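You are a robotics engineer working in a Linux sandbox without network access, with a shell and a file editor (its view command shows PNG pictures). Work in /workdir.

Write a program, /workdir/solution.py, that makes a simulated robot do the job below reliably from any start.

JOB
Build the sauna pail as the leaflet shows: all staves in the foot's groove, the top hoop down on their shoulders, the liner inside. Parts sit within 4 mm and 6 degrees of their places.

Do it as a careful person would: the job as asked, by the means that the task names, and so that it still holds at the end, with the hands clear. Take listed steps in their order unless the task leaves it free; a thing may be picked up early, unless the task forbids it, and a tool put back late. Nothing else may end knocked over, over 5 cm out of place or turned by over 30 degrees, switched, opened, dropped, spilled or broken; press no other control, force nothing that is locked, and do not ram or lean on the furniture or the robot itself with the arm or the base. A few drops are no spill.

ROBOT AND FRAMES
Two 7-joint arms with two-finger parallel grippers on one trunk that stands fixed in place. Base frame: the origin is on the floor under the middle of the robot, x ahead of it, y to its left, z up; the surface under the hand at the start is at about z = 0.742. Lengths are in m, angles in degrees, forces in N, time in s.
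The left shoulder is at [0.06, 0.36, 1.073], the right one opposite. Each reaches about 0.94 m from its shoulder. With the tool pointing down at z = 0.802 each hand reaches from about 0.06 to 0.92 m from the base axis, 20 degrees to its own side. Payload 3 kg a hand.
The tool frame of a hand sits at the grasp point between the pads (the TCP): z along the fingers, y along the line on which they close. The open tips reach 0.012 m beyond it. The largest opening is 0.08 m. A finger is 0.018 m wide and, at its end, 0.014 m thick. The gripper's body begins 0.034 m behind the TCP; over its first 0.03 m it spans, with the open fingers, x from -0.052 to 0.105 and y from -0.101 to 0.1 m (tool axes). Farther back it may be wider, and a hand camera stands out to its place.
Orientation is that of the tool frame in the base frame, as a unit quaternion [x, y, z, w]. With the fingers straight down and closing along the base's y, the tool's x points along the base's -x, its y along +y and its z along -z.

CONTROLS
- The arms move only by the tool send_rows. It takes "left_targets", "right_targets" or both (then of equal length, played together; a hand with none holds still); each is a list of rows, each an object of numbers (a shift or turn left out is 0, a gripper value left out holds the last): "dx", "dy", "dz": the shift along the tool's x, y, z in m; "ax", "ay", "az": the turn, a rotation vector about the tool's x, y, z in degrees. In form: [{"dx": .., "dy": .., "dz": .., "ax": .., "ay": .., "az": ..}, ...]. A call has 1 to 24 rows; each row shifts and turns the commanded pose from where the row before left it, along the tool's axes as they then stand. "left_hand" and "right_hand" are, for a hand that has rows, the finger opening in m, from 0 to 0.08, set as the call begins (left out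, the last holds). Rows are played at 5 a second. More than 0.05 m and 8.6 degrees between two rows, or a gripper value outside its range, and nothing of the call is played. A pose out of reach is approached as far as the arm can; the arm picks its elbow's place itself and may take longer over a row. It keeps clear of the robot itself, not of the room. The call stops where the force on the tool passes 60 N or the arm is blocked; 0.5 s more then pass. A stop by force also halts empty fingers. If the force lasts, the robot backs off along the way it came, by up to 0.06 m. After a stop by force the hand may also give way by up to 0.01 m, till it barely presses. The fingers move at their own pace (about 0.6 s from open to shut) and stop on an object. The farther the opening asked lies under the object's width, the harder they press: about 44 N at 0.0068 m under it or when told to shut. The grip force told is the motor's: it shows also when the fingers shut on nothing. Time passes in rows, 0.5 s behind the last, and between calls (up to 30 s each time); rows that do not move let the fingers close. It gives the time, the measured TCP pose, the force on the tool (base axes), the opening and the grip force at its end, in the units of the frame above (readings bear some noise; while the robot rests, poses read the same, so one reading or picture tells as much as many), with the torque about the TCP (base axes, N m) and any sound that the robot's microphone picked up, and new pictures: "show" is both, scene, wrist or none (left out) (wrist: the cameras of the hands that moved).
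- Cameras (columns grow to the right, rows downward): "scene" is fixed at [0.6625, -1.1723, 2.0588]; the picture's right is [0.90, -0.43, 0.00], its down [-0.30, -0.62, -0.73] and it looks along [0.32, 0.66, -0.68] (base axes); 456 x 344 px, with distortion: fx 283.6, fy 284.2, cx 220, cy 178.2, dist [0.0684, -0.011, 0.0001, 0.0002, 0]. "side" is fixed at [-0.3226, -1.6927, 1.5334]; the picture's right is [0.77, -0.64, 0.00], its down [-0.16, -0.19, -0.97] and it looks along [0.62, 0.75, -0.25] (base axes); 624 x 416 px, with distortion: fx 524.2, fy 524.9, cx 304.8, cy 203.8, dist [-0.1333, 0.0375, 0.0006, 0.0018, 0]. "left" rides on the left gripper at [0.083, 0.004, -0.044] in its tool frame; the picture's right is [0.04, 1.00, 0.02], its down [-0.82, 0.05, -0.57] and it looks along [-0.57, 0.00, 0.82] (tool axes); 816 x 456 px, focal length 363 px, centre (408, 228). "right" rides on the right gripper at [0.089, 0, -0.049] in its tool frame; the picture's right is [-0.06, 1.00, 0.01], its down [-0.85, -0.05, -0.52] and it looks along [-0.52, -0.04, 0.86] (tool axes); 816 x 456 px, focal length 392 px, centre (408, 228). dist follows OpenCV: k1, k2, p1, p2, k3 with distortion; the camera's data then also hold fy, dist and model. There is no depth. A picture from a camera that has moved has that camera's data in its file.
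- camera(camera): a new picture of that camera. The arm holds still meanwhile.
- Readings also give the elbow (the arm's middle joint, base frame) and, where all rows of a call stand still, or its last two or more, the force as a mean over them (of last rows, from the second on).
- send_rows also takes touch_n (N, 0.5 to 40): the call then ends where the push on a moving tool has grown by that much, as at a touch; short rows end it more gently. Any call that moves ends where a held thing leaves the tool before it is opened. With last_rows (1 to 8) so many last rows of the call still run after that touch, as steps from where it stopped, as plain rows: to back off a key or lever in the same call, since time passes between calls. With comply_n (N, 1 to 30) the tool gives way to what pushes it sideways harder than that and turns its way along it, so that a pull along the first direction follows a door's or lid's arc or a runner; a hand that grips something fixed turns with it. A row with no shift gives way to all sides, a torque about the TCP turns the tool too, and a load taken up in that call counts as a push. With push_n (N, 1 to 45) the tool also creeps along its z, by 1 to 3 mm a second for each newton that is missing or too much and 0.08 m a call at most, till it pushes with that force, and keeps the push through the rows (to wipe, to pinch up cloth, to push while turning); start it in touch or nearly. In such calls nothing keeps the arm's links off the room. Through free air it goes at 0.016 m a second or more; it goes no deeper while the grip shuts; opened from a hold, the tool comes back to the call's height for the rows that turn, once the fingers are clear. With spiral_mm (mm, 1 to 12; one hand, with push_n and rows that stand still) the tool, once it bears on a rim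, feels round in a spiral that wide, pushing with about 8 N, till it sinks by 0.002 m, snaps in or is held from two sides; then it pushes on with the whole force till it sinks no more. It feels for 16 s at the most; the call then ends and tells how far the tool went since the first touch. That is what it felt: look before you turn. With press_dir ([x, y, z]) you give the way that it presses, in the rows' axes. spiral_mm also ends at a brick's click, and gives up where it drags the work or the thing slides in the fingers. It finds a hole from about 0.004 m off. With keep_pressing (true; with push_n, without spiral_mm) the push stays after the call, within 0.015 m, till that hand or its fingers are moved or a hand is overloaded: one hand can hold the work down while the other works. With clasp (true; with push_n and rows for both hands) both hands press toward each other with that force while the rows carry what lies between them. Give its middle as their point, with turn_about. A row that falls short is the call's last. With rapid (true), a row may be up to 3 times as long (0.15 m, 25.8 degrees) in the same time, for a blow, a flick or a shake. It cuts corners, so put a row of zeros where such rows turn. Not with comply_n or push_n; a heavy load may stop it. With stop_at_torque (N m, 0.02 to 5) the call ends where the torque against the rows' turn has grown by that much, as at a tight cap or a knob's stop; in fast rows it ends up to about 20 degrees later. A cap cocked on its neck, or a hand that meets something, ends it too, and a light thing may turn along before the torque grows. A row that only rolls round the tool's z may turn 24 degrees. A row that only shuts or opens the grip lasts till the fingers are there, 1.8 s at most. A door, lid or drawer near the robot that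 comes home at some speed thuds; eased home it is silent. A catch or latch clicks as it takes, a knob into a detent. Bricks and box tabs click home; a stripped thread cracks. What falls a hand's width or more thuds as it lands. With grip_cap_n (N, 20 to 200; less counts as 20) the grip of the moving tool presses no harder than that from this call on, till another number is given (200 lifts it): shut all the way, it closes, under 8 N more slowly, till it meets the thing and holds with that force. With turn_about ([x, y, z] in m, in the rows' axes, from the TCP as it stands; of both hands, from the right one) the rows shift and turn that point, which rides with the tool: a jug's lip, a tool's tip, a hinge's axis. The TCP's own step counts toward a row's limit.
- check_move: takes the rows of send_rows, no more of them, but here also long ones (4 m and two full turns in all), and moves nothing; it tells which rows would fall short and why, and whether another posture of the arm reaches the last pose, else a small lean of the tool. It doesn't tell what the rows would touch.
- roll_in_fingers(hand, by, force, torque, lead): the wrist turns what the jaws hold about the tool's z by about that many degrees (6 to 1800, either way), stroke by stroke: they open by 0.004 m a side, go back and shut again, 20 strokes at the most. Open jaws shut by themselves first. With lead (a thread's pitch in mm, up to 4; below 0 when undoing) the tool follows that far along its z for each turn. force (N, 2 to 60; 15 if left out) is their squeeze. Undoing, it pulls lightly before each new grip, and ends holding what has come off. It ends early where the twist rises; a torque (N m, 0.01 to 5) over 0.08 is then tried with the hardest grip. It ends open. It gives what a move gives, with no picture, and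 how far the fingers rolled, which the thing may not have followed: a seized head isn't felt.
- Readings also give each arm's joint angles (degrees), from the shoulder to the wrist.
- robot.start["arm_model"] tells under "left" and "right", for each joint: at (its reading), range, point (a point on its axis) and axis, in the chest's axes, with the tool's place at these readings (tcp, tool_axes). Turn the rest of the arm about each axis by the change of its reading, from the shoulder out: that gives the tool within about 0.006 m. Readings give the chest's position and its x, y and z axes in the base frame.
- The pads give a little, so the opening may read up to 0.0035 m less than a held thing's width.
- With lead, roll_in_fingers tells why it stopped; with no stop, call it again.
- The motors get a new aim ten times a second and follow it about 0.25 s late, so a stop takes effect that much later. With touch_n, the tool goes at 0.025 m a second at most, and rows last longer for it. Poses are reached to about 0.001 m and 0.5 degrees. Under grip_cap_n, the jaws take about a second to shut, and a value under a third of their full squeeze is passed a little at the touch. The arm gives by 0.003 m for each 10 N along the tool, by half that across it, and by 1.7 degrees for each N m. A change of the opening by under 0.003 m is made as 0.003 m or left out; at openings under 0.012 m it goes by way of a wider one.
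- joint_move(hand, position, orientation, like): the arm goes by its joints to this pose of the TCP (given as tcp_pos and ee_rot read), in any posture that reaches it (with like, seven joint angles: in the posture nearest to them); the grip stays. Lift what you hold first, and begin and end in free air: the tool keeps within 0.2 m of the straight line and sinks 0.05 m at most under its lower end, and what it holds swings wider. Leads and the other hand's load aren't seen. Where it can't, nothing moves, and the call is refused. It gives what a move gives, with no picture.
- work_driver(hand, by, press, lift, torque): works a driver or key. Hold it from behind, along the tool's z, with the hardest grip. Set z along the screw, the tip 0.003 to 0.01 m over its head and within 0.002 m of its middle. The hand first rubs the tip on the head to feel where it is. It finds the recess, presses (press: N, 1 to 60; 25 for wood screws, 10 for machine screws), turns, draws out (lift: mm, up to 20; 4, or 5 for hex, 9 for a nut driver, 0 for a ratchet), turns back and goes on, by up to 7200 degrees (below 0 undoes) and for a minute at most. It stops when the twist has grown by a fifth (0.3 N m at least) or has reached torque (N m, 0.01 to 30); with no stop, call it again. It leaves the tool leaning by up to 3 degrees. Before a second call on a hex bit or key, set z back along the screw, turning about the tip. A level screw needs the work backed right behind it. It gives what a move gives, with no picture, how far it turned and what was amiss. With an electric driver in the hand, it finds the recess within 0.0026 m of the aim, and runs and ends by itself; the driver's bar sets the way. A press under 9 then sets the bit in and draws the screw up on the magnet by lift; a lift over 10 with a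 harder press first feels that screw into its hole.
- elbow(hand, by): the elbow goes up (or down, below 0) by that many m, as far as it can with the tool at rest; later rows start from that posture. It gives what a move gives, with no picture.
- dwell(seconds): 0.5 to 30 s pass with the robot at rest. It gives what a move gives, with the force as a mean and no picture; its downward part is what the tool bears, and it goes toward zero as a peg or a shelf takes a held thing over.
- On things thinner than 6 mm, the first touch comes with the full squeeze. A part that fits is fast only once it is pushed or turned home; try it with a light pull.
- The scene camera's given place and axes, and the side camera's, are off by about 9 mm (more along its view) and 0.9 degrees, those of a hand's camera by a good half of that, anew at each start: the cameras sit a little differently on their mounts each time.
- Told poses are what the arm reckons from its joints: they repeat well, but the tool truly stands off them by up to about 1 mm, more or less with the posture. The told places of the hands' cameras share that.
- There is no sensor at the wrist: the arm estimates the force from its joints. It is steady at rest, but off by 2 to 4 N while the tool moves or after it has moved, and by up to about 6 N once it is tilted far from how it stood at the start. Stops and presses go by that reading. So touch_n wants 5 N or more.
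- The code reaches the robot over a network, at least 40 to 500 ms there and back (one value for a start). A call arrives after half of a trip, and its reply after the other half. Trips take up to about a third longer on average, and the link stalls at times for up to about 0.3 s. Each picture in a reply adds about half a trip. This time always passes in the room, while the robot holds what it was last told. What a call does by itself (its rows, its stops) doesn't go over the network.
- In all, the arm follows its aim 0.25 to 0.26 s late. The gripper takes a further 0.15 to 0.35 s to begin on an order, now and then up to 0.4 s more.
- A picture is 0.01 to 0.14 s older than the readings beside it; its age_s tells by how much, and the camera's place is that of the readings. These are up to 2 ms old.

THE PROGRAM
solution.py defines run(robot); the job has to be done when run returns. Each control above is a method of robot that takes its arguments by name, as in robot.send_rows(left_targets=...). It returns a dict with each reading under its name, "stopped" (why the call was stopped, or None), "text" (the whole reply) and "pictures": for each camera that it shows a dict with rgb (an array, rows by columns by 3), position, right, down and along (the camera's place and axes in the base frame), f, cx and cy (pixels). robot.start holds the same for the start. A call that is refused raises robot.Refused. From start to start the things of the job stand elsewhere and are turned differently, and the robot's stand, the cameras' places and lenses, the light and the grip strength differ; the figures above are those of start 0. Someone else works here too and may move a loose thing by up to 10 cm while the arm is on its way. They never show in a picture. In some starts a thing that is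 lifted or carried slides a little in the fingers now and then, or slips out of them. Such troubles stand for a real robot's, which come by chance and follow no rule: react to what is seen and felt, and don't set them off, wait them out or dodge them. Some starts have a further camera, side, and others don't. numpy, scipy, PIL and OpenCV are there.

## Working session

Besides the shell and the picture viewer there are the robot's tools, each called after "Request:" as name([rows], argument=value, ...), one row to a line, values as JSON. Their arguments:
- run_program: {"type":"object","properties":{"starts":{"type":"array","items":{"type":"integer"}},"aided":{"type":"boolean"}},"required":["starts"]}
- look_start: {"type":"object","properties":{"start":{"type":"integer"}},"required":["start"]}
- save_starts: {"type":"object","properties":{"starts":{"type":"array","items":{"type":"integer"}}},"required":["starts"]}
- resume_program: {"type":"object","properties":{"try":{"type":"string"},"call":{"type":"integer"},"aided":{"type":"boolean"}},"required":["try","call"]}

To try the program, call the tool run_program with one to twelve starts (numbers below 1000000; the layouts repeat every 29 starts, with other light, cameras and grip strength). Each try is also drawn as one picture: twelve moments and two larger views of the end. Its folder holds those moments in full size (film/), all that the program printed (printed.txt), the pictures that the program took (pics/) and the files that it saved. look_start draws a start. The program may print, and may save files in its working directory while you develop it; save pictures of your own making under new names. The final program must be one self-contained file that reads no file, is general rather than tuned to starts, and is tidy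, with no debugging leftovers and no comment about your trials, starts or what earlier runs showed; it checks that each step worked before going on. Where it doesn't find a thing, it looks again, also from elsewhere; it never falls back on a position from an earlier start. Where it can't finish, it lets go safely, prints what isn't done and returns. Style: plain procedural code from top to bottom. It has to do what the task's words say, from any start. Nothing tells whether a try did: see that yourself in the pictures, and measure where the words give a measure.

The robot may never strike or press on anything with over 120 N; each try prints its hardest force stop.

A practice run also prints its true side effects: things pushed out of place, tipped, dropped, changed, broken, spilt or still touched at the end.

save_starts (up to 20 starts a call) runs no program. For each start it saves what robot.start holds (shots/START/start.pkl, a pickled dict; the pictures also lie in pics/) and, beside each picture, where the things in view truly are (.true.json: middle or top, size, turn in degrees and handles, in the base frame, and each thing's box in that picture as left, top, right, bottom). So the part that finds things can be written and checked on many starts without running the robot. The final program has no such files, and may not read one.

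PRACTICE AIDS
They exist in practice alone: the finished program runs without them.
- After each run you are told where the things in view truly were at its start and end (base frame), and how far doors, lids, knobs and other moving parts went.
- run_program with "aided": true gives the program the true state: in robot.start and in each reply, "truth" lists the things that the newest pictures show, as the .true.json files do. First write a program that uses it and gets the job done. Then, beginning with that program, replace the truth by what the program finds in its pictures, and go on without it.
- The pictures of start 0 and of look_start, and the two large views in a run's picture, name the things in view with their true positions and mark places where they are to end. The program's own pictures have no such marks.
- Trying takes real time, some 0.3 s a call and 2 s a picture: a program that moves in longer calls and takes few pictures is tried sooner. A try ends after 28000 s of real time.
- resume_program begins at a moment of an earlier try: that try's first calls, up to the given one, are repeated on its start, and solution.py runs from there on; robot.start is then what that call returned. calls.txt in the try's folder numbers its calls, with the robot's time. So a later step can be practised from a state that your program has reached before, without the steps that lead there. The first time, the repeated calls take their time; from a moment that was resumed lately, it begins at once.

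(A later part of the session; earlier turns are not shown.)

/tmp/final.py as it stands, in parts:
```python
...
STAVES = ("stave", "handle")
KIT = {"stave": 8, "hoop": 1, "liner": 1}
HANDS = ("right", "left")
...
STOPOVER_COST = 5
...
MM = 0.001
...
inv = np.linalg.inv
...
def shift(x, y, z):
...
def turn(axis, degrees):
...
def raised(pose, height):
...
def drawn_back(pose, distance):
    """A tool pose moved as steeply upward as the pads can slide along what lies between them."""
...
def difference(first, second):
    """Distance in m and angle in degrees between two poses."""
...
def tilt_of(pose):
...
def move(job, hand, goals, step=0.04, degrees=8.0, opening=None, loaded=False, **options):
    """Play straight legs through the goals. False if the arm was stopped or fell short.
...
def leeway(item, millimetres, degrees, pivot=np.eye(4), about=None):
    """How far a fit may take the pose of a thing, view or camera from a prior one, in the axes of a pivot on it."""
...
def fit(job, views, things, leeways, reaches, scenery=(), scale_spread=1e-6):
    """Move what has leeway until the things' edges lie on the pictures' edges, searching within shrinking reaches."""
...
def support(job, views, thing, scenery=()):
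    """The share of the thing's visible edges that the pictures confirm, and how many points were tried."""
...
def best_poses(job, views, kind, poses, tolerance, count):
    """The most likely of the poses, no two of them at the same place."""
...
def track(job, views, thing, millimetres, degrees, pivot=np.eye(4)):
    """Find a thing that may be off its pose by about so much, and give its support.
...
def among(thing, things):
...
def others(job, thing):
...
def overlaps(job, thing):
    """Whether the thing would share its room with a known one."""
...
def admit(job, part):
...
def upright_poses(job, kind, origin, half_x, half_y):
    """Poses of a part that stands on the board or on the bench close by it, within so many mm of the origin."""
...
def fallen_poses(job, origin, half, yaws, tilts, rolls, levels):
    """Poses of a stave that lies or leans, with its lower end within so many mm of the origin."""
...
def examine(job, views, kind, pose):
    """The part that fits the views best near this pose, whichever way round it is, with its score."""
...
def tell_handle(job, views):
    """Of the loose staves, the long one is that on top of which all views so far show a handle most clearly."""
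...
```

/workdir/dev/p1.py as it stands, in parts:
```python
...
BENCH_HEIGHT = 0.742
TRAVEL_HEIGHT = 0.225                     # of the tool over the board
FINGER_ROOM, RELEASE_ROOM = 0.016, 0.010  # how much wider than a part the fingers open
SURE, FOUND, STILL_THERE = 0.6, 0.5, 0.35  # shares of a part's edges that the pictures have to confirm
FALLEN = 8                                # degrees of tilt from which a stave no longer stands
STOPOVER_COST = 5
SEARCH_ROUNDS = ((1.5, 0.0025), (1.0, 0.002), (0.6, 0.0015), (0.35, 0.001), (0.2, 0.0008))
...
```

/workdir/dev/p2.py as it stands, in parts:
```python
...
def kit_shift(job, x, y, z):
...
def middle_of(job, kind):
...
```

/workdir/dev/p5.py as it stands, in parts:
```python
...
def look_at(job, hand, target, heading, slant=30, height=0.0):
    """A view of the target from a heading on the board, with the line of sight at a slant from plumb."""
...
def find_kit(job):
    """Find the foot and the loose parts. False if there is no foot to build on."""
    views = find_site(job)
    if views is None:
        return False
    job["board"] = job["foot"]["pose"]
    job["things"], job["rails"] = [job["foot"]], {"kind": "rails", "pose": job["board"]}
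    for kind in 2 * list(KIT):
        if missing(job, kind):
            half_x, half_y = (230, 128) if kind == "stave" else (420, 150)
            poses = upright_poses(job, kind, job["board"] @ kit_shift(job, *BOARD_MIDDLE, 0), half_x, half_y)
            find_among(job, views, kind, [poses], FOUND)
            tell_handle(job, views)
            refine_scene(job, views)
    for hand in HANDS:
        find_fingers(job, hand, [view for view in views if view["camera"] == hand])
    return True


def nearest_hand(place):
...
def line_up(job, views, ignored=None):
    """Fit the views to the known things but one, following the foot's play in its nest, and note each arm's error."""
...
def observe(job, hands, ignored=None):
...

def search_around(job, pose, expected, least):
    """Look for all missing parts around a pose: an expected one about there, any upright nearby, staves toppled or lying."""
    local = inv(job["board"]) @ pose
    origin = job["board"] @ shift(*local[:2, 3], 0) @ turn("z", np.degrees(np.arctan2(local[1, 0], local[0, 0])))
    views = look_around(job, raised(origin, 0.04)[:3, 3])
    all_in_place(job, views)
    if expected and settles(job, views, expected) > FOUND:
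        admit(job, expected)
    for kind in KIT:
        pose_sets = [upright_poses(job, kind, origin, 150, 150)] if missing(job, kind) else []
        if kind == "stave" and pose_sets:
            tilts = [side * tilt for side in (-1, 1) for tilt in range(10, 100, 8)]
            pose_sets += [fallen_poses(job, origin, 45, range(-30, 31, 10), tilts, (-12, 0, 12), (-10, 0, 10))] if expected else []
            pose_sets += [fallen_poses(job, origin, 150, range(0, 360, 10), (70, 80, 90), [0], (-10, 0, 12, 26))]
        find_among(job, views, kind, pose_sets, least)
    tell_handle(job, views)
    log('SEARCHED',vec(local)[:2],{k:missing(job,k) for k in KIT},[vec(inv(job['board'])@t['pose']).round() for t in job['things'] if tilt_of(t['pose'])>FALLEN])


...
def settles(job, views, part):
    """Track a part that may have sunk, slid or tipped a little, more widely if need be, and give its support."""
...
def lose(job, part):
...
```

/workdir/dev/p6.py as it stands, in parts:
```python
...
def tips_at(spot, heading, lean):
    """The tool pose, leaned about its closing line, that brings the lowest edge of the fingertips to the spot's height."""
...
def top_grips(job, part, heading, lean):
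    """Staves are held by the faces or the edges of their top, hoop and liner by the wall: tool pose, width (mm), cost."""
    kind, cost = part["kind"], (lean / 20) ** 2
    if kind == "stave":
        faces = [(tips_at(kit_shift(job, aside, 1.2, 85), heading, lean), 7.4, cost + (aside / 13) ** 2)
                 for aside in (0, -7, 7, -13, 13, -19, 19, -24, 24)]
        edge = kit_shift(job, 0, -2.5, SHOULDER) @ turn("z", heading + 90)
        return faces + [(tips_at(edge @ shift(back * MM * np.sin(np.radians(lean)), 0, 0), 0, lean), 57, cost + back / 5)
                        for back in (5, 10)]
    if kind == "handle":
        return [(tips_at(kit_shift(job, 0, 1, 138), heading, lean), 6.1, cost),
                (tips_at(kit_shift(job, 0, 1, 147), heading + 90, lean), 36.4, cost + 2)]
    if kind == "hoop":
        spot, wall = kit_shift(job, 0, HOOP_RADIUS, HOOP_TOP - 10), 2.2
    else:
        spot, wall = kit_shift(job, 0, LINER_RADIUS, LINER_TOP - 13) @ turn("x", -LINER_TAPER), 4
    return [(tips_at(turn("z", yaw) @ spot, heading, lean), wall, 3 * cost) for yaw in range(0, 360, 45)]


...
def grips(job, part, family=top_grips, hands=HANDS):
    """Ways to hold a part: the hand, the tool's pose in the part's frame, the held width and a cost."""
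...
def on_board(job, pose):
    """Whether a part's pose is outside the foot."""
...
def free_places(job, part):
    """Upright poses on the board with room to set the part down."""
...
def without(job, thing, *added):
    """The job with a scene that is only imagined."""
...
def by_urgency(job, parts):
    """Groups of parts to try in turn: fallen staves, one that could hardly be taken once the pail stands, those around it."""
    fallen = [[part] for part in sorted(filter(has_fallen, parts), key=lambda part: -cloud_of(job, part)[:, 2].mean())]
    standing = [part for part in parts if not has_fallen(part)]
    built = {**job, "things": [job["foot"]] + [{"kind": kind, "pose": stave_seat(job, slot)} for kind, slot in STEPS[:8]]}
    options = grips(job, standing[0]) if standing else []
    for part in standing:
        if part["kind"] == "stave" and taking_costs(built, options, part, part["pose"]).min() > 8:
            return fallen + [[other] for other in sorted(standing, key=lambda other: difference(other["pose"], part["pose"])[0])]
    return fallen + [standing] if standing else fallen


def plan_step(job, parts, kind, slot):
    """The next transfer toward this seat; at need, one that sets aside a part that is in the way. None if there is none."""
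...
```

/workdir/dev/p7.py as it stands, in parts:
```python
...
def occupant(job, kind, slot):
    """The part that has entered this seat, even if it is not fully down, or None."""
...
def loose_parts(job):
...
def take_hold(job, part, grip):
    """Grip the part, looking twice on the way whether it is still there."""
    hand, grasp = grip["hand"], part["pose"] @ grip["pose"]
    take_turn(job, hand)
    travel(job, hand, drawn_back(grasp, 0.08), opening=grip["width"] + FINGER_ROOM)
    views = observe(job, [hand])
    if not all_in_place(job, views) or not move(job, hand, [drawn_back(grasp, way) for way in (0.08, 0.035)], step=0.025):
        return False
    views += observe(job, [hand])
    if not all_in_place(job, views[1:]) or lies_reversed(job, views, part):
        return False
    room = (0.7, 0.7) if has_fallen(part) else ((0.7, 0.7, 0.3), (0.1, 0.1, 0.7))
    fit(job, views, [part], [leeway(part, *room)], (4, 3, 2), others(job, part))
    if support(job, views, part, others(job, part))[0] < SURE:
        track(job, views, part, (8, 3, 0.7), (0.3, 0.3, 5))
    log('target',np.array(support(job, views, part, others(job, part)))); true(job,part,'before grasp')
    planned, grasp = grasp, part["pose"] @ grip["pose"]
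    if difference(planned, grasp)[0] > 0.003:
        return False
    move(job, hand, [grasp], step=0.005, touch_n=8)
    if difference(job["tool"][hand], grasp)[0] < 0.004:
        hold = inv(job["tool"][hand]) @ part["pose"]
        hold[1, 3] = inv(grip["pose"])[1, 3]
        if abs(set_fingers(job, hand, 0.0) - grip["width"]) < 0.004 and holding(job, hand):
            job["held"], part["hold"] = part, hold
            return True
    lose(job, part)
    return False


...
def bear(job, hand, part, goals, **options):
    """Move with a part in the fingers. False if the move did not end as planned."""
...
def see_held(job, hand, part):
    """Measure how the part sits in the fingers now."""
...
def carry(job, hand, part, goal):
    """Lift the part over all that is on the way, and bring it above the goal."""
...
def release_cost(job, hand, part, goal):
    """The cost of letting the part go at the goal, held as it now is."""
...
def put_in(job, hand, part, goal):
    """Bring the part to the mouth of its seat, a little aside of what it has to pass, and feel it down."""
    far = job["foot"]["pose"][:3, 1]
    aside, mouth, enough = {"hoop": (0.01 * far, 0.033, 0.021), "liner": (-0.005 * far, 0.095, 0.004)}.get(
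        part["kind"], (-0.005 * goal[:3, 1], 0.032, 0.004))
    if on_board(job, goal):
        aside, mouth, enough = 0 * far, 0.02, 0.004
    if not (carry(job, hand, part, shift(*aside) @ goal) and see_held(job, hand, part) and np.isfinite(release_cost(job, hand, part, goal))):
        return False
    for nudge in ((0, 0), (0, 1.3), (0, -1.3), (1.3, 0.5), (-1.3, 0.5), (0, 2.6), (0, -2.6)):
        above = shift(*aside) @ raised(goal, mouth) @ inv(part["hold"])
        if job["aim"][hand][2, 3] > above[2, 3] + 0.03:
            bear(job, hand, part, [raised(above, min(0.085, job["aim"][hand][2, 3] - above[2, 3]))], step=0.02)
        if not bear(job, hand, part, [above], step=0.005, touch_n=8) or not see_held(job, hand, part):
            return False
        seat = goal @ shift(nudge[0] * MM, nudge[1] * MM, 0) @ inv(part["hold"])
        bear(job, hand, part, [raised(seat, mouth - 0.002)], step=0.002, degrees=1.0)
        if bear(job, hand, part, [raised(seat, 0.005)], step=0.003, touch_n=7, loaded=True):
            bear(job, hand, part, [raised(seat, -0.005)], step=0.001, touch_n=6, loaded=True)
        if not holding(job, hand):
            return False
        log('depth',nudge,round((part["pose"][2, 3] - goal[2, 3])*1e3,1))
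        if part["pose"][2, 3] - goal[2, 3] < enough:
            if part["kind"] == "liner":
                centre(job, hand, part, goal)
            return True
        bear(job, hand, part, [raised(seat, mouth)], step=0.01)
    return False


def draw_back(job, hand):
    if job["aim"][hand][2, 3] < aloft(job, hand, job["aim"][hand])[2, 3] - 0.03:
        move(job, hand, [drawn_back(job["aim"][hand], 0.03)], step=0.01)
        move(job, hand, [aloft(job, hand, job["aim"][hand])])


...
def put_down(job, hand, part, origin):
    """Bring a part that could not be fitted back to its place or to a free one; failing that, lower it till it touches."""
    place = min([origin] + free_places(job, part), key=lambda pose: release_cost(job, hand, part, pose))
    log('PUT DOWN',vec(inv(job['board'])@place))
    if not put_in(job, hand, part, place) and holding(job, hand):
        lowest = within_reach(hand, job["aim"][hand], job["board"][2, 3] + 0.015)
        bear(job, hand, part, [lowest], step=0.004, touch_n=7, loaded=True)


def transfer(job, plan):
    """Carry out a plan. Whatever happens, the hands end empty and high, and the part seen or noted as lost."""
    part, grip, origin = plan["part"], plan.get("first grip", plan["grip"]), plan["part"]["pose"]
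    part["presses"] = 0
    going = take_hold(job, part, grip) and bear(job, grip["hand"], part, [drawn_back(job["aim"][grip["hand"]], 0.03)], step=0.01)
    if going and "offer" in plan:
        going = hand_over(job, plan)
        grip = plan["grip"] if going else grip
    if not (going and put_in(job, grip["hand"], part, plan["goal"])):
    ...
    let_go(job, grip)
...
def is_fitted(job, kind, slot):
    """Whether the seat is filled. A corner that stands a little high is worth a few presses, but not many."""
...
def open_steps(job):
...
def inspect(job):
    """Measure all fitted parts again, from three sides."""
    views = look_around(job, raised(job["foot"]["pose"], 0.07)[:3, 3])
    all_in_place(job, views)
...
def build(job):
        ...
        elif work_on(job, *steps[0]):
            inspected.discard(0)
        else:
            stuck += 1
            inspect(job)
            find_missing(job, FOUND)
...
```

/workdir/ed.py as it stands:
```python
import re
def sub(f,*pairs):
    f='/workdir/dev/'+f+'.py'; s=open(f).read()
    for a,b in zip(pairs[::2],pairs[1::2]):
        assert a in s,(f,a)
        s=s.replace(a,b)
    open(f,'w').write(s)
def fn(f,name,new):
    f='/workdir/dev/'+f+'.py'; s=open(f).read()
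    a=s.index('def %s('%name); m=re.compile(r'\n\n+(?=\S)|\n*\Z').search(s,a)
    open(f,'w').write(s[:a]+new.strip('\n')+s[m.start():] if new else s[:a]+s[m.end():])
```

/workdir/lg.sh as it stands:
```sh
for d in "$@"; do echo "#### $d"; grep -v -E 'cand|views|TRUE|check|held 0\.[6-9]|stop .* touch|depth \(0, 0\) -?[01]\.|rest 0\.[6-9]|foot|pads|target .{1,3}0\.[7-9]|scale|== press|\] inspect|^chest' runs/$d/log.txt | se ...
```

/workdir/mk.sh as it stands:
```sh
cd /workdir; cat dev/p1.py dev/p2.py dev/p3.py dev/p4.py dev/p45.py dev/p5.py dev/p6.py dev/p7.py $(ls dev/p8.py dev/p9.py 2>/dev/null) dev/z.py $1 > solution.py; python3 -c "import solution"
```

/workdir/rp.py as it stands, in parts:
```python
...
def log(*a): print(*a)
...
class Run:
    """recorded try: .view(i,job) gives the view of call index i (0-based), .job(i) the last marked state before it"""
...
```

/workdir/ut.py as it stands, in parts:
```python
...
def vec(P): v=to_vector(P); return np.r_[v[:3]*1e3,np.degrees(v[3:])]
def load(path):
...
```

View /workdir/m.png

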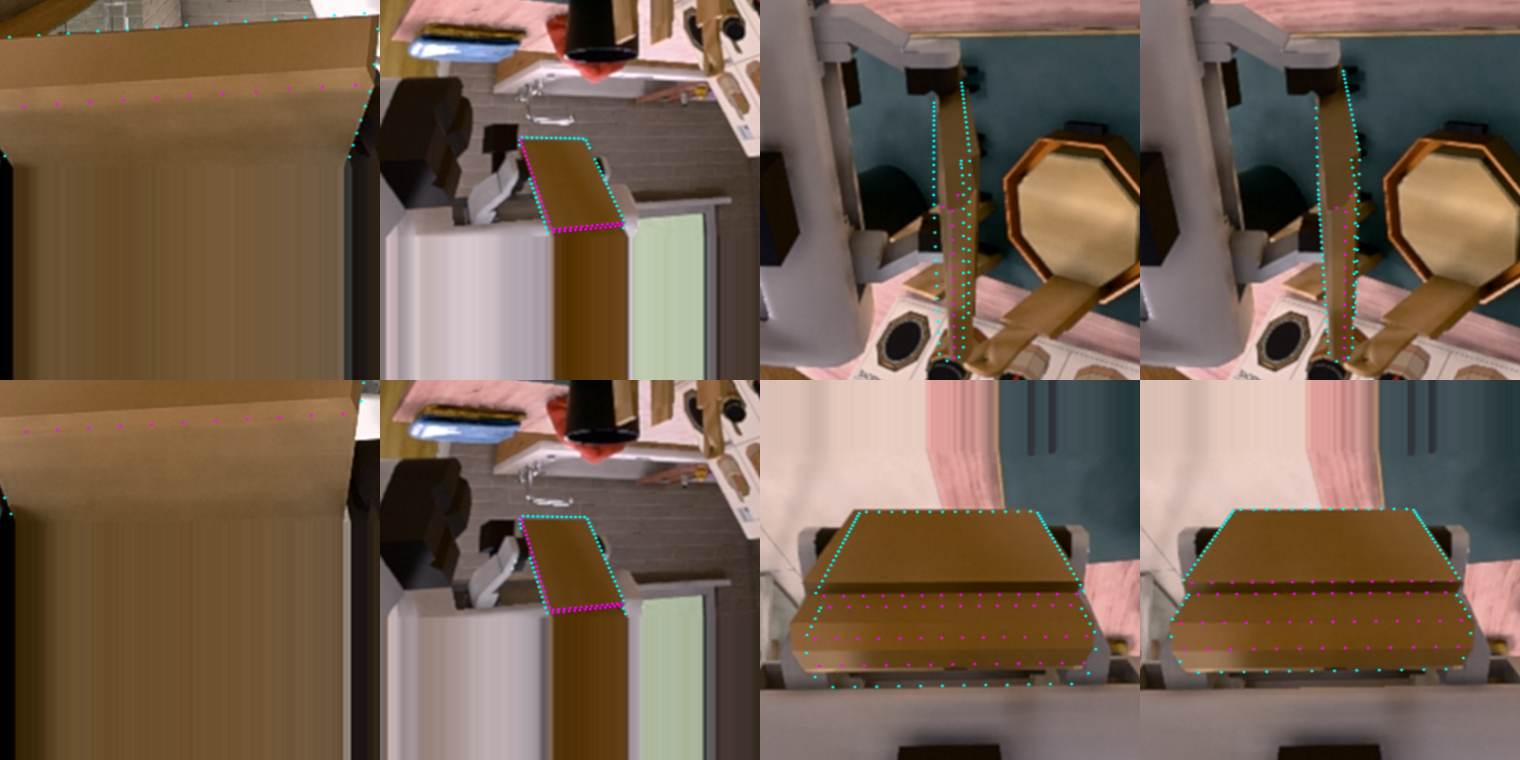

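```bash
cd /workdir && cat > /tmp/e.py <<'EOF'
import sys; sys.path.insert(0,'/workdir')
from ed import *
fn('p5','all_in_place','''
def all_in_place(job, views, doubted=()):
    """Check the loose parts that these views show: follow one that has shifted a little, give up one that is not there."""
    gone = []
    o=[]
    for part in [job["held"]] if job["held"] else loose_parts(job):
        trial, scenery = dict(part), others(job, part)
        fit(job, views, [trial], [leeway(trial, 0.5, 0.2)], (4, 3, 2), scenery)
        quality, tried = support(job, views, trial, scenery)
        if tried>5: o.append(f"{part['kind'][:2]} {quality:.2f}/{tried:.0f}/{difference(trial['pose'], part['pose'])[0]*1e3:.1f}")
        if tried > 40 and quality < SURE:
            if track(without(job, part), views, trial, 2, 2, middle_of(job, part["kind"])) > max(SURE, quality + 0.2):
                log('SHIFTED',part['kind'],round(quality,2),support(job,views,trial,scenery),vec(inv(part['pose'])@trial['pose']))
                part["pose"] = trial["pose"]
            elif quality < STILL_THERE or among(part, doubted):
                gone.append(part)
    log('check',*o)
    for part in gone:
        lose(job, part)
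    return not gone
''')
fn('p5','look_around','''
def look_around(job, place):
    """Views of a place from four sides, so that nothing flat is edge-on in all of them."""
    sides = ((-65, 30), (0, 42), (0, 18), (65, 30))
    return line_up(job, [look_at(job, nearest_hand(place), place, heading, slant, 0.04) for heading, slant in sides])
''')
fn('p5','search_around','''
def search_around(job, pose, expected, least):
    """Look for all missing parts around a pose: an expected one about there, any upright nearby, staves toppled or lying."""
    local = inv(job["board"]) @ pose
    origin = job["board"] @ shift(*local[:2, 3], 0) @ turn("z", np.degrees(np.arctan2(local[1, 0], local[0, 0])))
    views = look_around(job, raised(origin, 0.04)[:3, 3])
    neighbours = [part for part in loose_parts(job) if part["kind"] in STAVES and difference(origin, part["pose"])[0] < 0.15]
    all_in_place(job, views, neighbours if missing(job, "stave") else ())
    for kind in KIT:
        pose_sets = [upright_poses(job, kind, origin, 150, 150)] if missing(job, kind) else []
        if kind == "stave" and pose_sets:
            tilts = [side * tilt for side in (-1, 1) for tilt in range(10, 100, 8)]
            pose_sets += [fallen_poses(job, origin, 45, range(-30, 31, 10), tilts, (-12, 0, 12), (-10, 0, 10))] if expected else []
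            pose_sets += [fallen_poses(job, origin, 150, range(0, 360, 10), (70, 80, 90), [0], (-10, 0, 12, 26))]
        find_among(job, views, kind, pose_sets, least, expected if expected and expected["kind"] in kinds_of(kind) else None)
    tell_handle(job, views)
    log('SEARCHED',vec(local)[:2],{k:missing(job,k) for k in KIT},[vec(inv(job['board'])@t['pose']).round() for t in job['things'] if tilt_of(t['pose'])>FALLEN])
''')
fn('p45','missing','''
def kinds_of(kind):
    """The handle stave also counts among the staves."""
    return STAVES if kind == "stave" else (kind,)


def missing(job, kind):
    """How many parts of a kind are not located."""
    return KIT.get(kind, 1) - sum(thing["kind"] in kinds_of(kind) for thing in job["things"])
''')
fn('p45','find_among','''
def candidates(job, views, kind, pose_sets, expected):
    """Scored parts for as long as one of this kind is missing: the expected one, then those near the likeliest poses."""
    if expected and missing(job, kind):
        expected["score"] = settles(job, views, expected)
        yield expected
    for poses in pose_sets:
        if missing(job, kind):
            for pose in best_poses(job, views, kind, poses, (2.5 if kind == "stave" else 3.6) * MM, 3 * missing(job, kind) + 12):
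                if missing(job, kind) and not overlaps(job, {"kind": kind, "pose": pose}):
                    yield examine(job, views, kind, pose)


def find_among(job, views, kind, pose_sets, least, expected=None):
    """Take into the scene the missing parts of a kind that the views show near any of these poses, the clearest first."""
    doubtful = []
    for part in candidates(job, views, kind, pose_sets, expected):
        if part["score"] > CLEAR:
            admit(job, part)
        elif part["score"] > (FOUND if part is expected else least):
            doubtful.append(part)
    for part in sorted(doubtful, key=lambda part: -part["score"]):
        if missing(job, kind):
            admit(job, part)
''')
sub('p1','''TRAVEL_HEIGHT = 0.225                     # of the tool over the board
FINGER_ROOM, RELEASE_ROOM = 0.016, 0.010  # how much wider than a part the fingers open
SURE, FOUND, STILL_THERE = 0.6, 0.5, 0.35  # shares of a part's edges that the pictures have to confirm
FALLEN = 8                                # degrees of tilt from which a stave no longer stands
''','''TRAVEL_HEIGHT = 0.225                                   # of the tool over the board
FINGER_ROOM, RELEASE_ROOM = 0.016, 0.010                # how much wider than a part the fingers open
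CLEAR, SURE, FOUND, STILL_THERE = 0.68, 0.6, 0.5, 0.35  # shares of a part's edges that the pictures confirm
FALLEN = 8                                              # degrees of tilt from which a stave no longer stands
''')
sub('p7','''    views = observe(job, [hand])
    if not all_in_place(job, views) or''','''    views = observe(job, [hand], job["held"])
    if not all_in_place(job, views) or''','''    views += observe(job, [hand])
''','''    views += observe(job, [hand], job["held"])
''','''    if difference(planned, grasp)[0] > 0.003:
        return False
    move(job, hand, [grasp], step=0.005, touch_n=8)
''','''    if difference(planned, grasp)[0] > (0.008 if job["held"] else 0.003):
        return False
    move(job, hand, [drawn_back(grasp, 0.03), grasp], step=0.005, touch_n=8)
''','"""Measure all fitted parts again, from three sides."""','"""Measure all fitted parts again, from all sides."""',
'''            inspected.discard(0)
''','''            inspected.discard(0)
            if steps[0][0] != "hoop" and occupant(job, *steps[0]) and not is_fitted(job, *steps[0]):
                inspect(job)
''')
EOF
python3 /tmp/e.py; sh mk.sh; cat rs.py; cat > t43.py <<'EOF'
from rp import *
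import ut
ut.log=lambda *a:None
_top=top_grips
def deep(job,part,heading,lean):
    G=_top(job,part,heading,lean)
    if part['kind']=='stave': G=[(p,w,c+1.5) for p,w,c in G]+[(tips_at(kit_shift(job,a,0,69),heading,lean),9.8,(lean/20)**2+(a/13)**2) for a in (0,-7,7,-13,13,-19,19)]
    return G
ut.grips.__defaults__=(deep,HANDS)
for d in sys.argv[1:]:
    R=Run(d); out=[]
    for n,job in R.states:
        job.setdefault('drags',[]); st=open_steps(job)
        if st and st[0][0]=='stave' and not occupant(job,*st[0]) and len(out)<9:
            p=plan_step(job,[t for t in loose_parts(job) if t['kind']=='stave'],*st[0]); out.append(f"{st[0][1]}:{p['grip']['name'][3]}/{p['grip']['name'][4]}")
    print(d,*out,flush=True)
EOF
(timeout 570 python3 t43.py 022_start30 022_start31 017_start0 017_start3 > /tmp/a.txt 2>&1 &  timeout 570 python3 t43.py 022_start38 022_start39 022_start41 022_start47 > /tmp/b.txt 2>&1; wait); cat /tmp/a.txt /tmp/b.txt
```

```text
# python3 rs.py RUN CALL [extra.py]: builds solution.py that resumes with the marked state at that call
from rp import *
import base64,zlib
R=Run(sys.argv[1]); n=int(sys.argv[2]); j=[j for m,j in R.states if m==n][-1]
open('/tmp/resume.py','w').write('RESUME=%r\n'%base64.b85encode(zlib.compress(pickle.dumps(j)))+(open(sys.argv[3]).read() if sys.argv[3:] else ''))
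os.system('sh mk.sh /tmp/resume.py')
Traceback (most recent call last):
  File "/workdir/t43.py", line 15, in <module>
    p=plan_step(job,[t for t in loose_parts(job) if t['kind']=='stave'],*st[0]); out.append(f"{st[0][1]}:{p['grip']['name'][3]}/{p['grip']['name'][4]}")
                                                                                                          ~^^^^^^^^
TypeError: 'NoneType' object is not subscriptable
022_start38 1:7.4/-30 2:9.8/8 3:9.8/0 4:7.4/0 7:9.8/-15 6:57/-8 6:9.8/0 5:57/25 5:9.8/0
022_start39 1:9.8/-15 2:9.8/0 3:9.8/0 4:9.8/8 7:7.4/-8 6:9.8/0 5:9.8/8
022_start41 1:9.8/-8 2:9.8/0 3:9.8/0 4:9.8/8 7:7.4/25 6:57/-15 6:9.8/8 5:7.4/35
022_start47 1:7.4/-15 2:9.8/0 3:9.8/0 4:7.4/8 7:7.4/-15 6:9.8/0 5:7.4/-8
```

```bash
cd /workdir && cat > t44.py <<'EOF'
import glob,pickle,collections,numpy as np
D=collections.defaultdict(list)
for f in sorted(glob.glob('runs/01[3-9]*/rec.pkl')+glob.glob('runs/022*/rec.pkl')+glob.glob('runs/02[3-9]*/rec.pkl')):
    R=pickle.load(open(f,'rb'))[1]
    for i,(n,k,r) in enumerate(R[:-3]):
        for h in('left','right'):
            if k.get(h+'_hand')==0.0 and len(k[h+'_targets'])==1 and r[h+'_gripper_width']>.001:
                w=[R[j][2].get(h+'_gripper_width',np.nan)*1e3 for j in (i,i+1,i+2)]
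                D[int(np.digitize(w[0],[2.5,4.5,6,8,12,45]))].append((w[0],w[1]-w[0],w[2]-w[1]))
                if min(w[1]-w[0],w[2]-w[1])<-.35: print(f.split('/')[1],i,np.round(w,1),'rise',[round((R[j][2].get(h+'_tcp_pos',[0]*3)[2]-r[h+'_tcp_pos'][2])*1e3) for j in (i+1,i+2)],'t',round(R[i+1][2]['time_s']-r['time_s'],1),r[h+'_grip_force'])
for k,v in sorted(D.items()): v=np.array(v); print(k,len(v),np.nanpercentile(v,[10,50,90],axis=0).T.round(1).tolist())
EOF
python3 t44.py; sh lg.sh 022_start30 | cut -c1-150 | head -50
```

```text
013_start13 100 [8.3 8.3 7.9] rise [30, 135] t 1.4 60.0
013_start13 304 [ 2.  0. nan] rise [30, -775] t 1.5 59.8
013_start3 100 [7.  6.6 6.6] rise [29, 140] t 1.7 31.1
013_start7 160 [ 7.  0. nan] rise [29, -858] t 1.5 48.0
014_start2 151 [ 6.9  0.  18. ] rise [31, 30] t 1.8 35.5
016_start9 214 [ 7.   0.  17.9] rise [30, 31] t 1.4 30.8
017_start14 273 [2.3 2.3 0. ] rise [30, 207] t 1.2 54.4
017_start3 273 [2.4 2.4 0. ] rise [30, 165] t 1.4 30.9
017_start3 298 [2.4 2.4 0. ] rise [30, 151] t 1.6 30.8
017_start7 157 [ 6.5  0.  17. ] rise [30, 30] t 1.4 48.1
022_start29 72 [6.7 5.9 5.6] rise [30, 205] t 1.2 44.9
022_start30 268 [56.5 56.5 56. ] rise [30, 144] t 1.4 64.7
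022_start46 75 [ 6.8  0.  18. ] rise [30, 30] t 1.9 65.1
022_start46 146 [57.8 57.8 56.1] rise [30, 225] t 1.5 64.9
022_start46 361 [ 6.8  0.  18. ] rise [30, 30] t 1.6 65.0
022_start47 46 [6.5 6.5 0. ] rise [30, 138] t 1.7 60.1
022_start47 351 [2.2 2.2 0. ] rise [30, 115] t 1.7 59.9
0 32 [[2.0, 2.2, 2.4], [0.0, 0.0, 0.0], [-2.2, 0.0, 0.0]]
1 33 [[2.5, 3.2, 4.0], [-0.1, 0.0, 0.0], [0.0, 0.0, 0.0]]
3 266 [[6.3, 6.7, 7.0], [-0.2, 0.0, 0.0], [0.0, 0.0, 0.0]]
4 1 [[8.3, 8.3, 8.3], [0.0, 0.0, 0.0], [-0.4, -0.4, -0.4]]
5 16 [[34.4, 36.3, 36.9], [0.0, 0.0, 0.0], [0.0, 0.0, 0.0]]
6 39 [[52.9, 56.4, 57.4], [0.0, 0.0, 0.0], [0.0, 0.0, 0.0]]
#### 022_start30

[19] elbow [-15.9, 57.3, 46.5, 59.1, -23.6, 73.8, -78.7]
[20] elbow [-8.4, 52.4, 30.8, 59.3, -9.2, 72.0, -84.6]
[39] handle [0.55 0.28 0.24 0.24 0.24 0.23 0.21 0.18]
[39] handle [0.62 0.29 0.25 0.25 0.24 0.24 0.21 0.18]
[39] handle [0.64 0.29 0.26 0.25 0.25 0.24 0.21 0.18]
[39] ===== handle 0 right w 6 cost 10.6 stop [143. 13. 0.] -> [0.3 0.3 0.3 0.3]
[67] ===== handle 0 left w 37 cost 4.2 [0. -128. 90.]
[67] elbow [-4.9, 42.8, 48.8, 83.3, -27.7, 74.9, -142.5]
[68] elbow [16.0, 33.8, 19.0, 84.4, -7.3, 70.7, -153.6] -> [0.4 0.1 0.1 0.5]
[96] ===== stave 1 right w 8 cost 2.3 [143. -52. -180.] -> [1.1 -1.1 -0.9 0.5]
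[124] ===== stave 2 right w 8 cost 0.2 [143. -118. -180.] -> [0.6 0.1 0.1 0.2]
[151] ===== stave 3 right w 8 cost 0.0 [-159. -136. 2.] -> [0.5 0.6 0.7 0.4]
[178] ===== stave 4 left w 8 cost 0.0 [-143. 13. 0.] -> [0.2 0.6 0.6 0.3]
[206] ===== stave 7 left w 8 cost 1.8 [-143. -53. -180.] -> [0.3 -1.7 -1.6 0.3]
[233] ===== stave 6 left w 8 cost 0.4 [-143. 78. -180.] -> [0.8 0.8 0.9 0.2]
[260] ===== stave 5 right w 58 cost 7.1 stop [143. 78. 0.] -> [0.4 1.6 1.7 0.4]
[288] ===== stave 5 left w 8 cost 0.0 [-61. -128. 90.]
[289] elbow [35.0, -45.4, -55.1, 155.9, -19.1, 44.2, -53.9]
[290] elbow [4.2, -29.9, -22.5, 156.0, 17.5, 43.9, -80.9]
[293] LOST stave [-61.38 -128.04 1.6 0.3 0.11 90.23]
[293] FAILED False -> [80.9 -2.5 -2.4 135.2]
[293] ===== search
[302] SEARCHED [-61.38 -128.04] {'stave': 0, 'hoop': 0, 'liner': 0} []
[302] ===== stave 5 left w 8 cost 0.0 [-59. -128. 97.] -> [0.3 -0.1 -0.1 0.3]
[331] ===== inspect
[340] ===== hoop None left w 2 cost 0.0 [-319. -74. 20.]
[360] depth (0, 0) 15.5 -> [1.2 13.7 18.5 3.4]
[373] press right 15 [-1.04 -0.58 12.59] [78.49 0.22 125.99] [189.03 1.24 -7.89] end [0.8 0.49 0.99] [0.0, 0.3, 13.4] -> [1.3 4.3 7.3 2.3]
[384] press right 18 [-1. 1.29 7.11] [59.79 60.46 121.35] [54.03 17.79 -12.91] end [0.35 -0.05 0.51] [2.4, 0.3, 8.9] -> [1.5 2.9 4.4 1.6]
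[396] press left 21 [-1.94 -1.94 4.28] [-84.59 -0.08 119.99] [9.09 1.25 -7.89] end [-0.16 -0.33 -1.29] [-4.5, 1.7, 10.6] -> [1.1 0.2 0.6 0.5]
[401] ===== inspect
[410] ===== liner None right w 4 cost 0.9 [329. 5. 2.]
[435] centre [-1.11 0.54]
[435] centre [-0.13 0.42]
[435] centre [-0.13 0.42]
[435] centre [-0.13 0.42] -> [2.5 0. 0.1 0.1]
[441] ===== inspect
[451] ===== end
[451] OPEN []
```

```bash
cd /workdir && cat > /tmp/e.py <<'EOF'
import sys; sys.path.insert(0,'/workdir')
from ed import *
sub('p6','''    """Staves are held by the faces or the edges of their top, hoop and liner by the wall: tool pose, width (mm), cost."""
''','''    """Staves are held by their faces, best below the shoulder, or their edges; hoop and liner by the wall: pose, width (mm), cost."""
''','''        faces = [(tips_at(kit_shift(job, aside, 1.2, 85), heading, lean), 7.4, cost + (aside / 13) ** 2)
                 for aside in (0, -7, 7, -13, 13, -19, 19, -24, 24)]
''','''        faces = [(tips_at(kit_shift(job, x, y, z), heading, lean), width, cost + extra + (x / 13) ** 2)
                 for y, z, width, extra in ((0, 69, 9.8, 0), (1.2, 85, 7.4, 1.2)) for x in (0, -7, 7, -13, 13, -19, 19, -24, 24)]
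''','57, cost + back / 5)','57, cost + 1.2 + back / 5)','part["pose"]).min() > 8:','part["pose"]).min() > 9:')
sub('p7','for way in (0.08, 0.035)]','for way in (0.08, 0.045)]','[drawn_back(grasp, 0.03), grasp]','[drawn_back(grasp, 0.04), grasp]',
'''        move(job, hand, [drawn_back(job["aim"][hand], 0.03)], step=0.01)
''','''        move(job, hand, [drawn_back(job["aim"][hand], 0.04)], step=0.01)
''','''    if not (carry(job, hand, part, shift(*aside) @ goal) and see_held(job, hand, part) and np.isfinite(release_cost(job, hand, part, goal))):
        return False
''','''    close = on_board(job, goal) and np.less(difference(part["pose"], goal), (0.04, 20)).all()
    if not ((close or carry(job, hand, part, shift(*aside) @ goal)) and see_held(job, hand, part)):
        return False
    if release_cost(job, hand, part, goal) == np.inf:
        return False
    if close:
        mouth = np.clip(part["pose"][2, 3] - goal[2, 3], 0.008, mouth)
''','''def transfer(job, plan):''','''def lift_out(job, hand, part):
    """Lift the part off its place. False if the fingers close further meanwhile, as they do when it slides toward its tip."""
    width = job["reply"][hand + "_gripper_width"]
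    lifted = bear(job, hand, part, [drawn_back(job["aim"][hand], 0.03)], step=0.01)
    return lifted and job["reply"][hand + "_gripper_width"] > min(0.92 * width, width - 0.0005)


def transfer(job, plan):''','''bear(job, grip["hand"], part, [drawn_back(job["aim"][grip["hand"]], 0.03)], step=0.01)''','''lift_out(job, grip["hand"], part)''',
'''    place = min([origin] + free_places(job, part), key=lambda pose: release_cost(job, hand, part, pose))
''','''    place = min([origin] + free_places(job, part),
                key=lambda pose: release_cost(job, hand, part, pose) + STOPOVER_COST * (pose is not origin))
''')
EOF
python3 /tmp/e.py; echo "LIMIT[:]=[750,3500]" > /tmp/x.py; sh mk.sh /tmp/x.py
```

```text
(no output)
```

Request:
run_program(starts=[29,46,7,2,9,47], aided=true)

```text
start 29: the program ran to its end; ended at 1224 s after 634 calls; force stops 0; side effects: none; picture: runs/023_start29/film.png
truly, at the start (base frame, m): long handle stave middle [0.903, -0.147, 0.839], turned 79.0 degrees; pail stave middle [0.826, -0.418, 0.806], turned -104.0 degrees; pail stave middle [0.761, -0.418, 0.806], turned -113.0 degrees; pail stave middle [0.725, -0.397, 0.806], turned 79.0 degrees; pail stave middle [0.662, -0.385, 0.806], turned 79.0 degrees; pail stave middle [0.715, -0.111, 0.806], turned 79.0 degrees; pail stave middle [0.778, -0.123, 0.806], turned 79.0 degrees; pail stave middle [0.821, -0.123, 0.806], turned 82.0 degrees; copper top hoop middle [0.813, 0.069, 0.762], turned 86.0 degrees; black pail liner middle [0.651, -0.575, 0.804], turned -40.0 degrees; pail foot middle [0.801, -0.27, 0.768], turned -101.0 degrees; pail work board middle [0.783, -0.266, 0.756], turned -101.0 degrees
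truly, at the end (base frame, m): long handle stave middle [0.865, -0.281, 0.843], turned 79.0 degrees; pail stave middle [0.746, -0.306, 0.81], turned -56.0 degrees; pail stave middle [0.765, -0.215, 0.81], turned -146.0 degrees; pail stave middle [0.737, -0.256, 0.81], turned -101.0 degrees; pail stave middle [0.789, -0.334, 0.81], turned -11.0 degrees; pail stave middle [0.839, -0.324, 0.81], turned 34.0 degrees; pail stave middle [0.856, -0.232, 0.811], turned 123.0 degrees; pail stave middle [0.814, -0.204, 0.81], turned 169.0 degrees; copper top hoop middle [0.8, -0.269, 0.85], turned 78.0 degrees; black pail liner middle [0.801, -0.269, 0.831], turned -135.0 degrees; folded blue t-shirt middle [0.589, -0.946, 0.773], turned -100.0 degrees; folded yellow t-shirt middle [0.6, -0.944, 0.752], turned -102.0 degrees
The pail is built.

start 46: the program ran to its end; ended at 1022 s after 532 calls; force stops 0; side effects: none; picture: runs/023_start46/film.png
truly, at the start (base frame, m): long handle stave middle [0.697, -0.255, 0.832], turned -81.0 degrees; pail stave middle [0.845, 0.058, 0.798], turned -81.0 degrees; pail stave middle [0.825, -0.234, 0.798], turned 100.0 degrees; pail stave middle [0.737, -0.24, 0.798], turned 86.0 degrees; pail stave middle [0.652, 0.027, 0.798], turned 99.0 degrees; pail stave middle [0.89, -0.224, 0.798], turned 99.0 degrees; pail stave middle [0.716, 0.038, 0.798], turned 99.0 degrees; pail stave middle [0.779, 0.057, 0.798], turned -81.0 degrees; copper top hoop middle [0.758, 0.27, 0.753], turned -158.0 degrees; black pail liner middle [0.88, -0.364, 0.796], turned -20.0 degrees
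truly, at the end (base frame, m): long handle stave middle [0.856, -0.083, 0.836], turned 99.0 degrees; pail stave middle [0.736, -0.055, 0.802], turned -126.0 degrees; pail stave middle [0.724, -0.106, 0.802], turned -81.0 degrees; pail stave middle [0.846, -0.134, 0.802], turned 54.0 degrees; pail stave middle [0.751, -0.151, 0.802], turned -36.0 degrees; pail stave middle [0.779, -0.028, 0.802], turned -170.0 degrees; pail stave middle [0.802, -0.162, 0.802], turned 9.0 degrees; pail stave middle [0.829, -0.039, 0.803], turned 145.0 degrees; copper top hoop middle [0.79, -0.095, 0.843], turned -80.0 degrees; black pail liner middle [0.79, -0.095, 0.824], turned 4.0 degrees
The pail is built.

start 7: the program ran to its end; ended at 955 s after 475 calls; force stops 0; side effects: none; picture: runs/023_start7/film.png
truly, at the start (base frame, m): long handle stave middle [0.583, 0.184, 0.838], turned -79.0 degrees; pail stave middle [0.664, 0.186, 0.806], turned 103.0 degrees; pail stave middle [0.784, -0.061, 0.806], turned -77.0 degrees; pail stave middle [0.725, -0.075, 0.806], turned 103.0 degrees; pail stave middle [0.671, -0.111, 0.806], turned 103.0 degrees; pail stave middle [0.818, -0.059, 0.806], turned 95.0 degrees; pail stave middle [0.783, 0.214, 0.806], turned 103.0 degrees; pail stave middle [0.724, 0.2, 0.806], turned -77.0 degrees; copper top hoop middle [0.629, 0.396, 0.764], turned -156.0 degrees; black pail liner middle [0.807, -0.264, 0.805], turned -95.0 degrees; pail foot middle [0.742, 0.067, 0.769], turned -77.0 degrees; pail work board middle [0.724, 0.063, 0.758], turned -77.0 degrees
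truly, at the end (base frame, m): long handle stave middle [0.804, 0.081, 0.841], turned 103.0 degrees; pail stave middle [0.776, 0.122, 0.81], turned 148.0 degrees; pail stave middle [0.728, 0.129, 0.81], turned -167.0 degrees; pail stave middle [0.757, 0.005, 0.81], turned 13.0 degrees; pail stave middle [0.797, 0.033, 0.81], turned 58.0 degrees; pail stave middle [0.689, 0.101, 0.81], turned -122.0 degrees; pail stave middle [0.681, 0.053, 0.81], turned -77.0 degrees; pail stave middle [0.71, 0.013, 0.81], turned -32.0 degrees; copper top hoop middle [0.743, 0.067, 0.847], turned -77.0 degrees; black pail liner middle [0.744, 0.067, 0.83], turned -2.0 degrees
The pail is built.

start 2: the program ran to its end; ended at 1016 s after 492 calls; force stops 0; side effects: none; picture: runs/023_start2/film.png
truly, at the start (base frame, m): long handle stave middle [0.727, 0.03, 0.832], turned 75.0 degrees; pail stave middle [0.845, -0.298, 0.798], turned -105.0 degrees; pail stave middle [0.754, -0.277, 0.798], turned -106.0 degrees; pail stave middle [0.721, -0.253, 0.798], turned 75.0 degrees; pail stave middle [0.655, -0.249, 0.798], turned 75.0 degrees; pail stave middle [0.837, 0.007, 0.798], turned -111.0 degrees; pail stave middle [0.79, 0.013, 0.798], turned -105.0 degrees; pail stave middle [0.896, -0.02, 0.798], turned -97.0 degrees; copper top hoop middle [0.883, 0.226, 0.752], turned -123.0 degrees; black pail liner middle [0.625, -0.391, 0.796], turned -88.0 degrees
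truly, at the end (base frame, m): long handle stave middle [0.871, -0.157, 0.836], turned 75.0 degrees; pail stave middle [0.74, -0.122, 0.802], turned -105.0 degrees; pail stave middle [0.772, -0.08, 0.802], turned -150.0 degrees; pail stave middle [0.824, -0.074, 0.802], turned 165.0 degrees; pail stave middle [0.747, -0.174, 0.802], turned -60.0 degrees; pail stave middle [0.84, -0.198, 0.802], turned 30.0 degrees; pail stave middle [0.865, -0.106, 0.802], turned 120.0 degrees; pail stave middle [0.788, -0.206, 0.802], turned -15.0 degrees; copper top hoop middle [0.806, -0.14, 0.843], turned -104.0 degrees; black pail liner middle [0.805, -0.14, 0.824], turned 3.0 degrees; folded blue t-shirt middle [0.551, -0.801, 0.763], turned -103.0 degrees; folded yellow t-shirt middle [0.562, -0.8, 0.741], turned -106.0 degrees
The pail is built.

start 9: the program ran to its end; ended at 863 s after 510 calls; force stops 0; side effects: none; picture: runs/023_start9/film.png
truly, at the start (base frame, m): long handle stave middle [0.751, -0.094, 0.836], turned -79.0 degrees; pail stave middle [0.855, -0.068, 0.803], turned 84.0 degrees; pail stave middle [0.816, -0.081, 0.803], turned -79.0 degrees; pail stave middle [0.805, 0.21, 0.803], turned 105.0 degrees; pail stave middle [0.688, -0.114, 0.803], turned -79.0 degrees; pail stave middle [0.632, 0.177, 0.803], turned -79.0 degrees; pail stave middle [0.696, 0.189, 0.803], turned 101.0 degrees; pail stave middle [0.761, 0.202, 0.803], turned -79.0 degrees; copper top hoop middle [0.74, 0.418, 0.757], turned 12.0 degrees; black pail liner middle [0.739, -0.254, 0.801], turned -178.0 degrees; pail foot middle [0.776, 0.058, 0.763], turned -79.0 degrees; pail work board middle [0.756, 0.054, 0.751], turned -79.0 degrees
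truly, at the end (base frame, m): long handle stave middle [0.843, 0.071, 0.84], turned 101.0 degrees; pail stave middle [0.719, 0.096, 0.807], turned -124.0 degrees; pail stave middle [0.763, 0.125, 0.807], turned -169.0 degrees; pail stave middle [0.814, 0.114, 0.807], turned 146.0 degrees; pail stave middle [0.789, -0.009, 0.807], turned 11.0 degrees; pail stave middle [0.737, 0.001, 0.807], turned -34.0 degrees; pail stave middle [0.833, 0.02, 0.807], turned 56.0 degrees; pail stave middle [0.708, 0.045, 0.807], turned -79.0 degrees; copper top hoop middle [0.776, 0.058, 0.846], turned 11.0 degrees; black pail liner middle [0.775, 0.057, 0.829], turned 31.0 degrees
The pail is built.

start 47: the program ran to its end; ended at 809 s after 387 calls; force stops 0; side effects: none; picture: runs/023_start47/film.png
truly, at the start (base frame, m): long handle stave middle [0.767, -0.062, 0.829], turned 81.0 degrees; pail stave middle [0.809, -0.337, 0.796], turned 94.0 degrees; pail stave middle [0.698, -0.334, 0.796], turned -84.0 degrees; pail stave middle [0.659, -0.331, 0.796], turned 83.0 degrees; pail stave middle [0.574, -0.315, 0.796], turned 93.0 degrees; pail stave middle [0.619, -0.041, 0.796], turned 77.0 degrees; pail stave middle [0.81, -0.051, 0.796], turned 74.0 degrees; pail stave middle [0.704, -0.051, 0.796], turned 81.0 degrees; copper top hoop middle [0.832, 0.126, 0.751], turned 92.0 degrees; black pail liner middle [0.579, -0.484, 0.794], turned 79.0 degrees; pail foot middle [0.733, -0.2, 0.757], turned -99.0 degrees; pail work board middle [0.713, -0.196, 0.745], turned -99.0 degrees
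truly, at the end (base frame, m): long handle stave middle [0.797, -0.21, 0.833], turned 81.0 degrees; pail stave middle [0.666, -0.189, 0.8], turned -99.0 degrees; pail stave middle [0.787, -0.16, 0.8], turned 126.0 degrees; pail stave middle [0.743, -0.133, 0.8], turned 171.0 degrees; pail stave middle [0.679, -0.24, 0.8], turned -54.0 degrees; pail stave middle [0.772, -0.255, 0.8], turned 36.0 degrees; pail stave middle [0.693, -0.145, 0.8], turned -144.0 degrees; pail stave middle [0.722, -0.266, 0.8], turned -10.0 degrees; copper top hoop middle [0.733, -0.2, 0.84], turned 126.0 degrees; black pail liner middle [0.731, -0.2, 0.821], turned -94.0 degrees; folded blue t-shirt middle [0.543, -0.883, 0.761], turned -98.0 degrees; folded yellow t-shirt middle [0.554, -0.881, 0.74], turned -100.0 degrees; red t-shirt middle [0.778, -0.734, 0.762], its own corners (two of the hem, then the upper outer ends) [[0.699, -0.726, 0.732], [0.771, -0.729, 0.732], [0.811, -0.839, 0.731], [0.736, -0.649, 0.731]], the middle of its top edge [0.857, -0.769, 0.735], 21% lying open
The pail is built.
```

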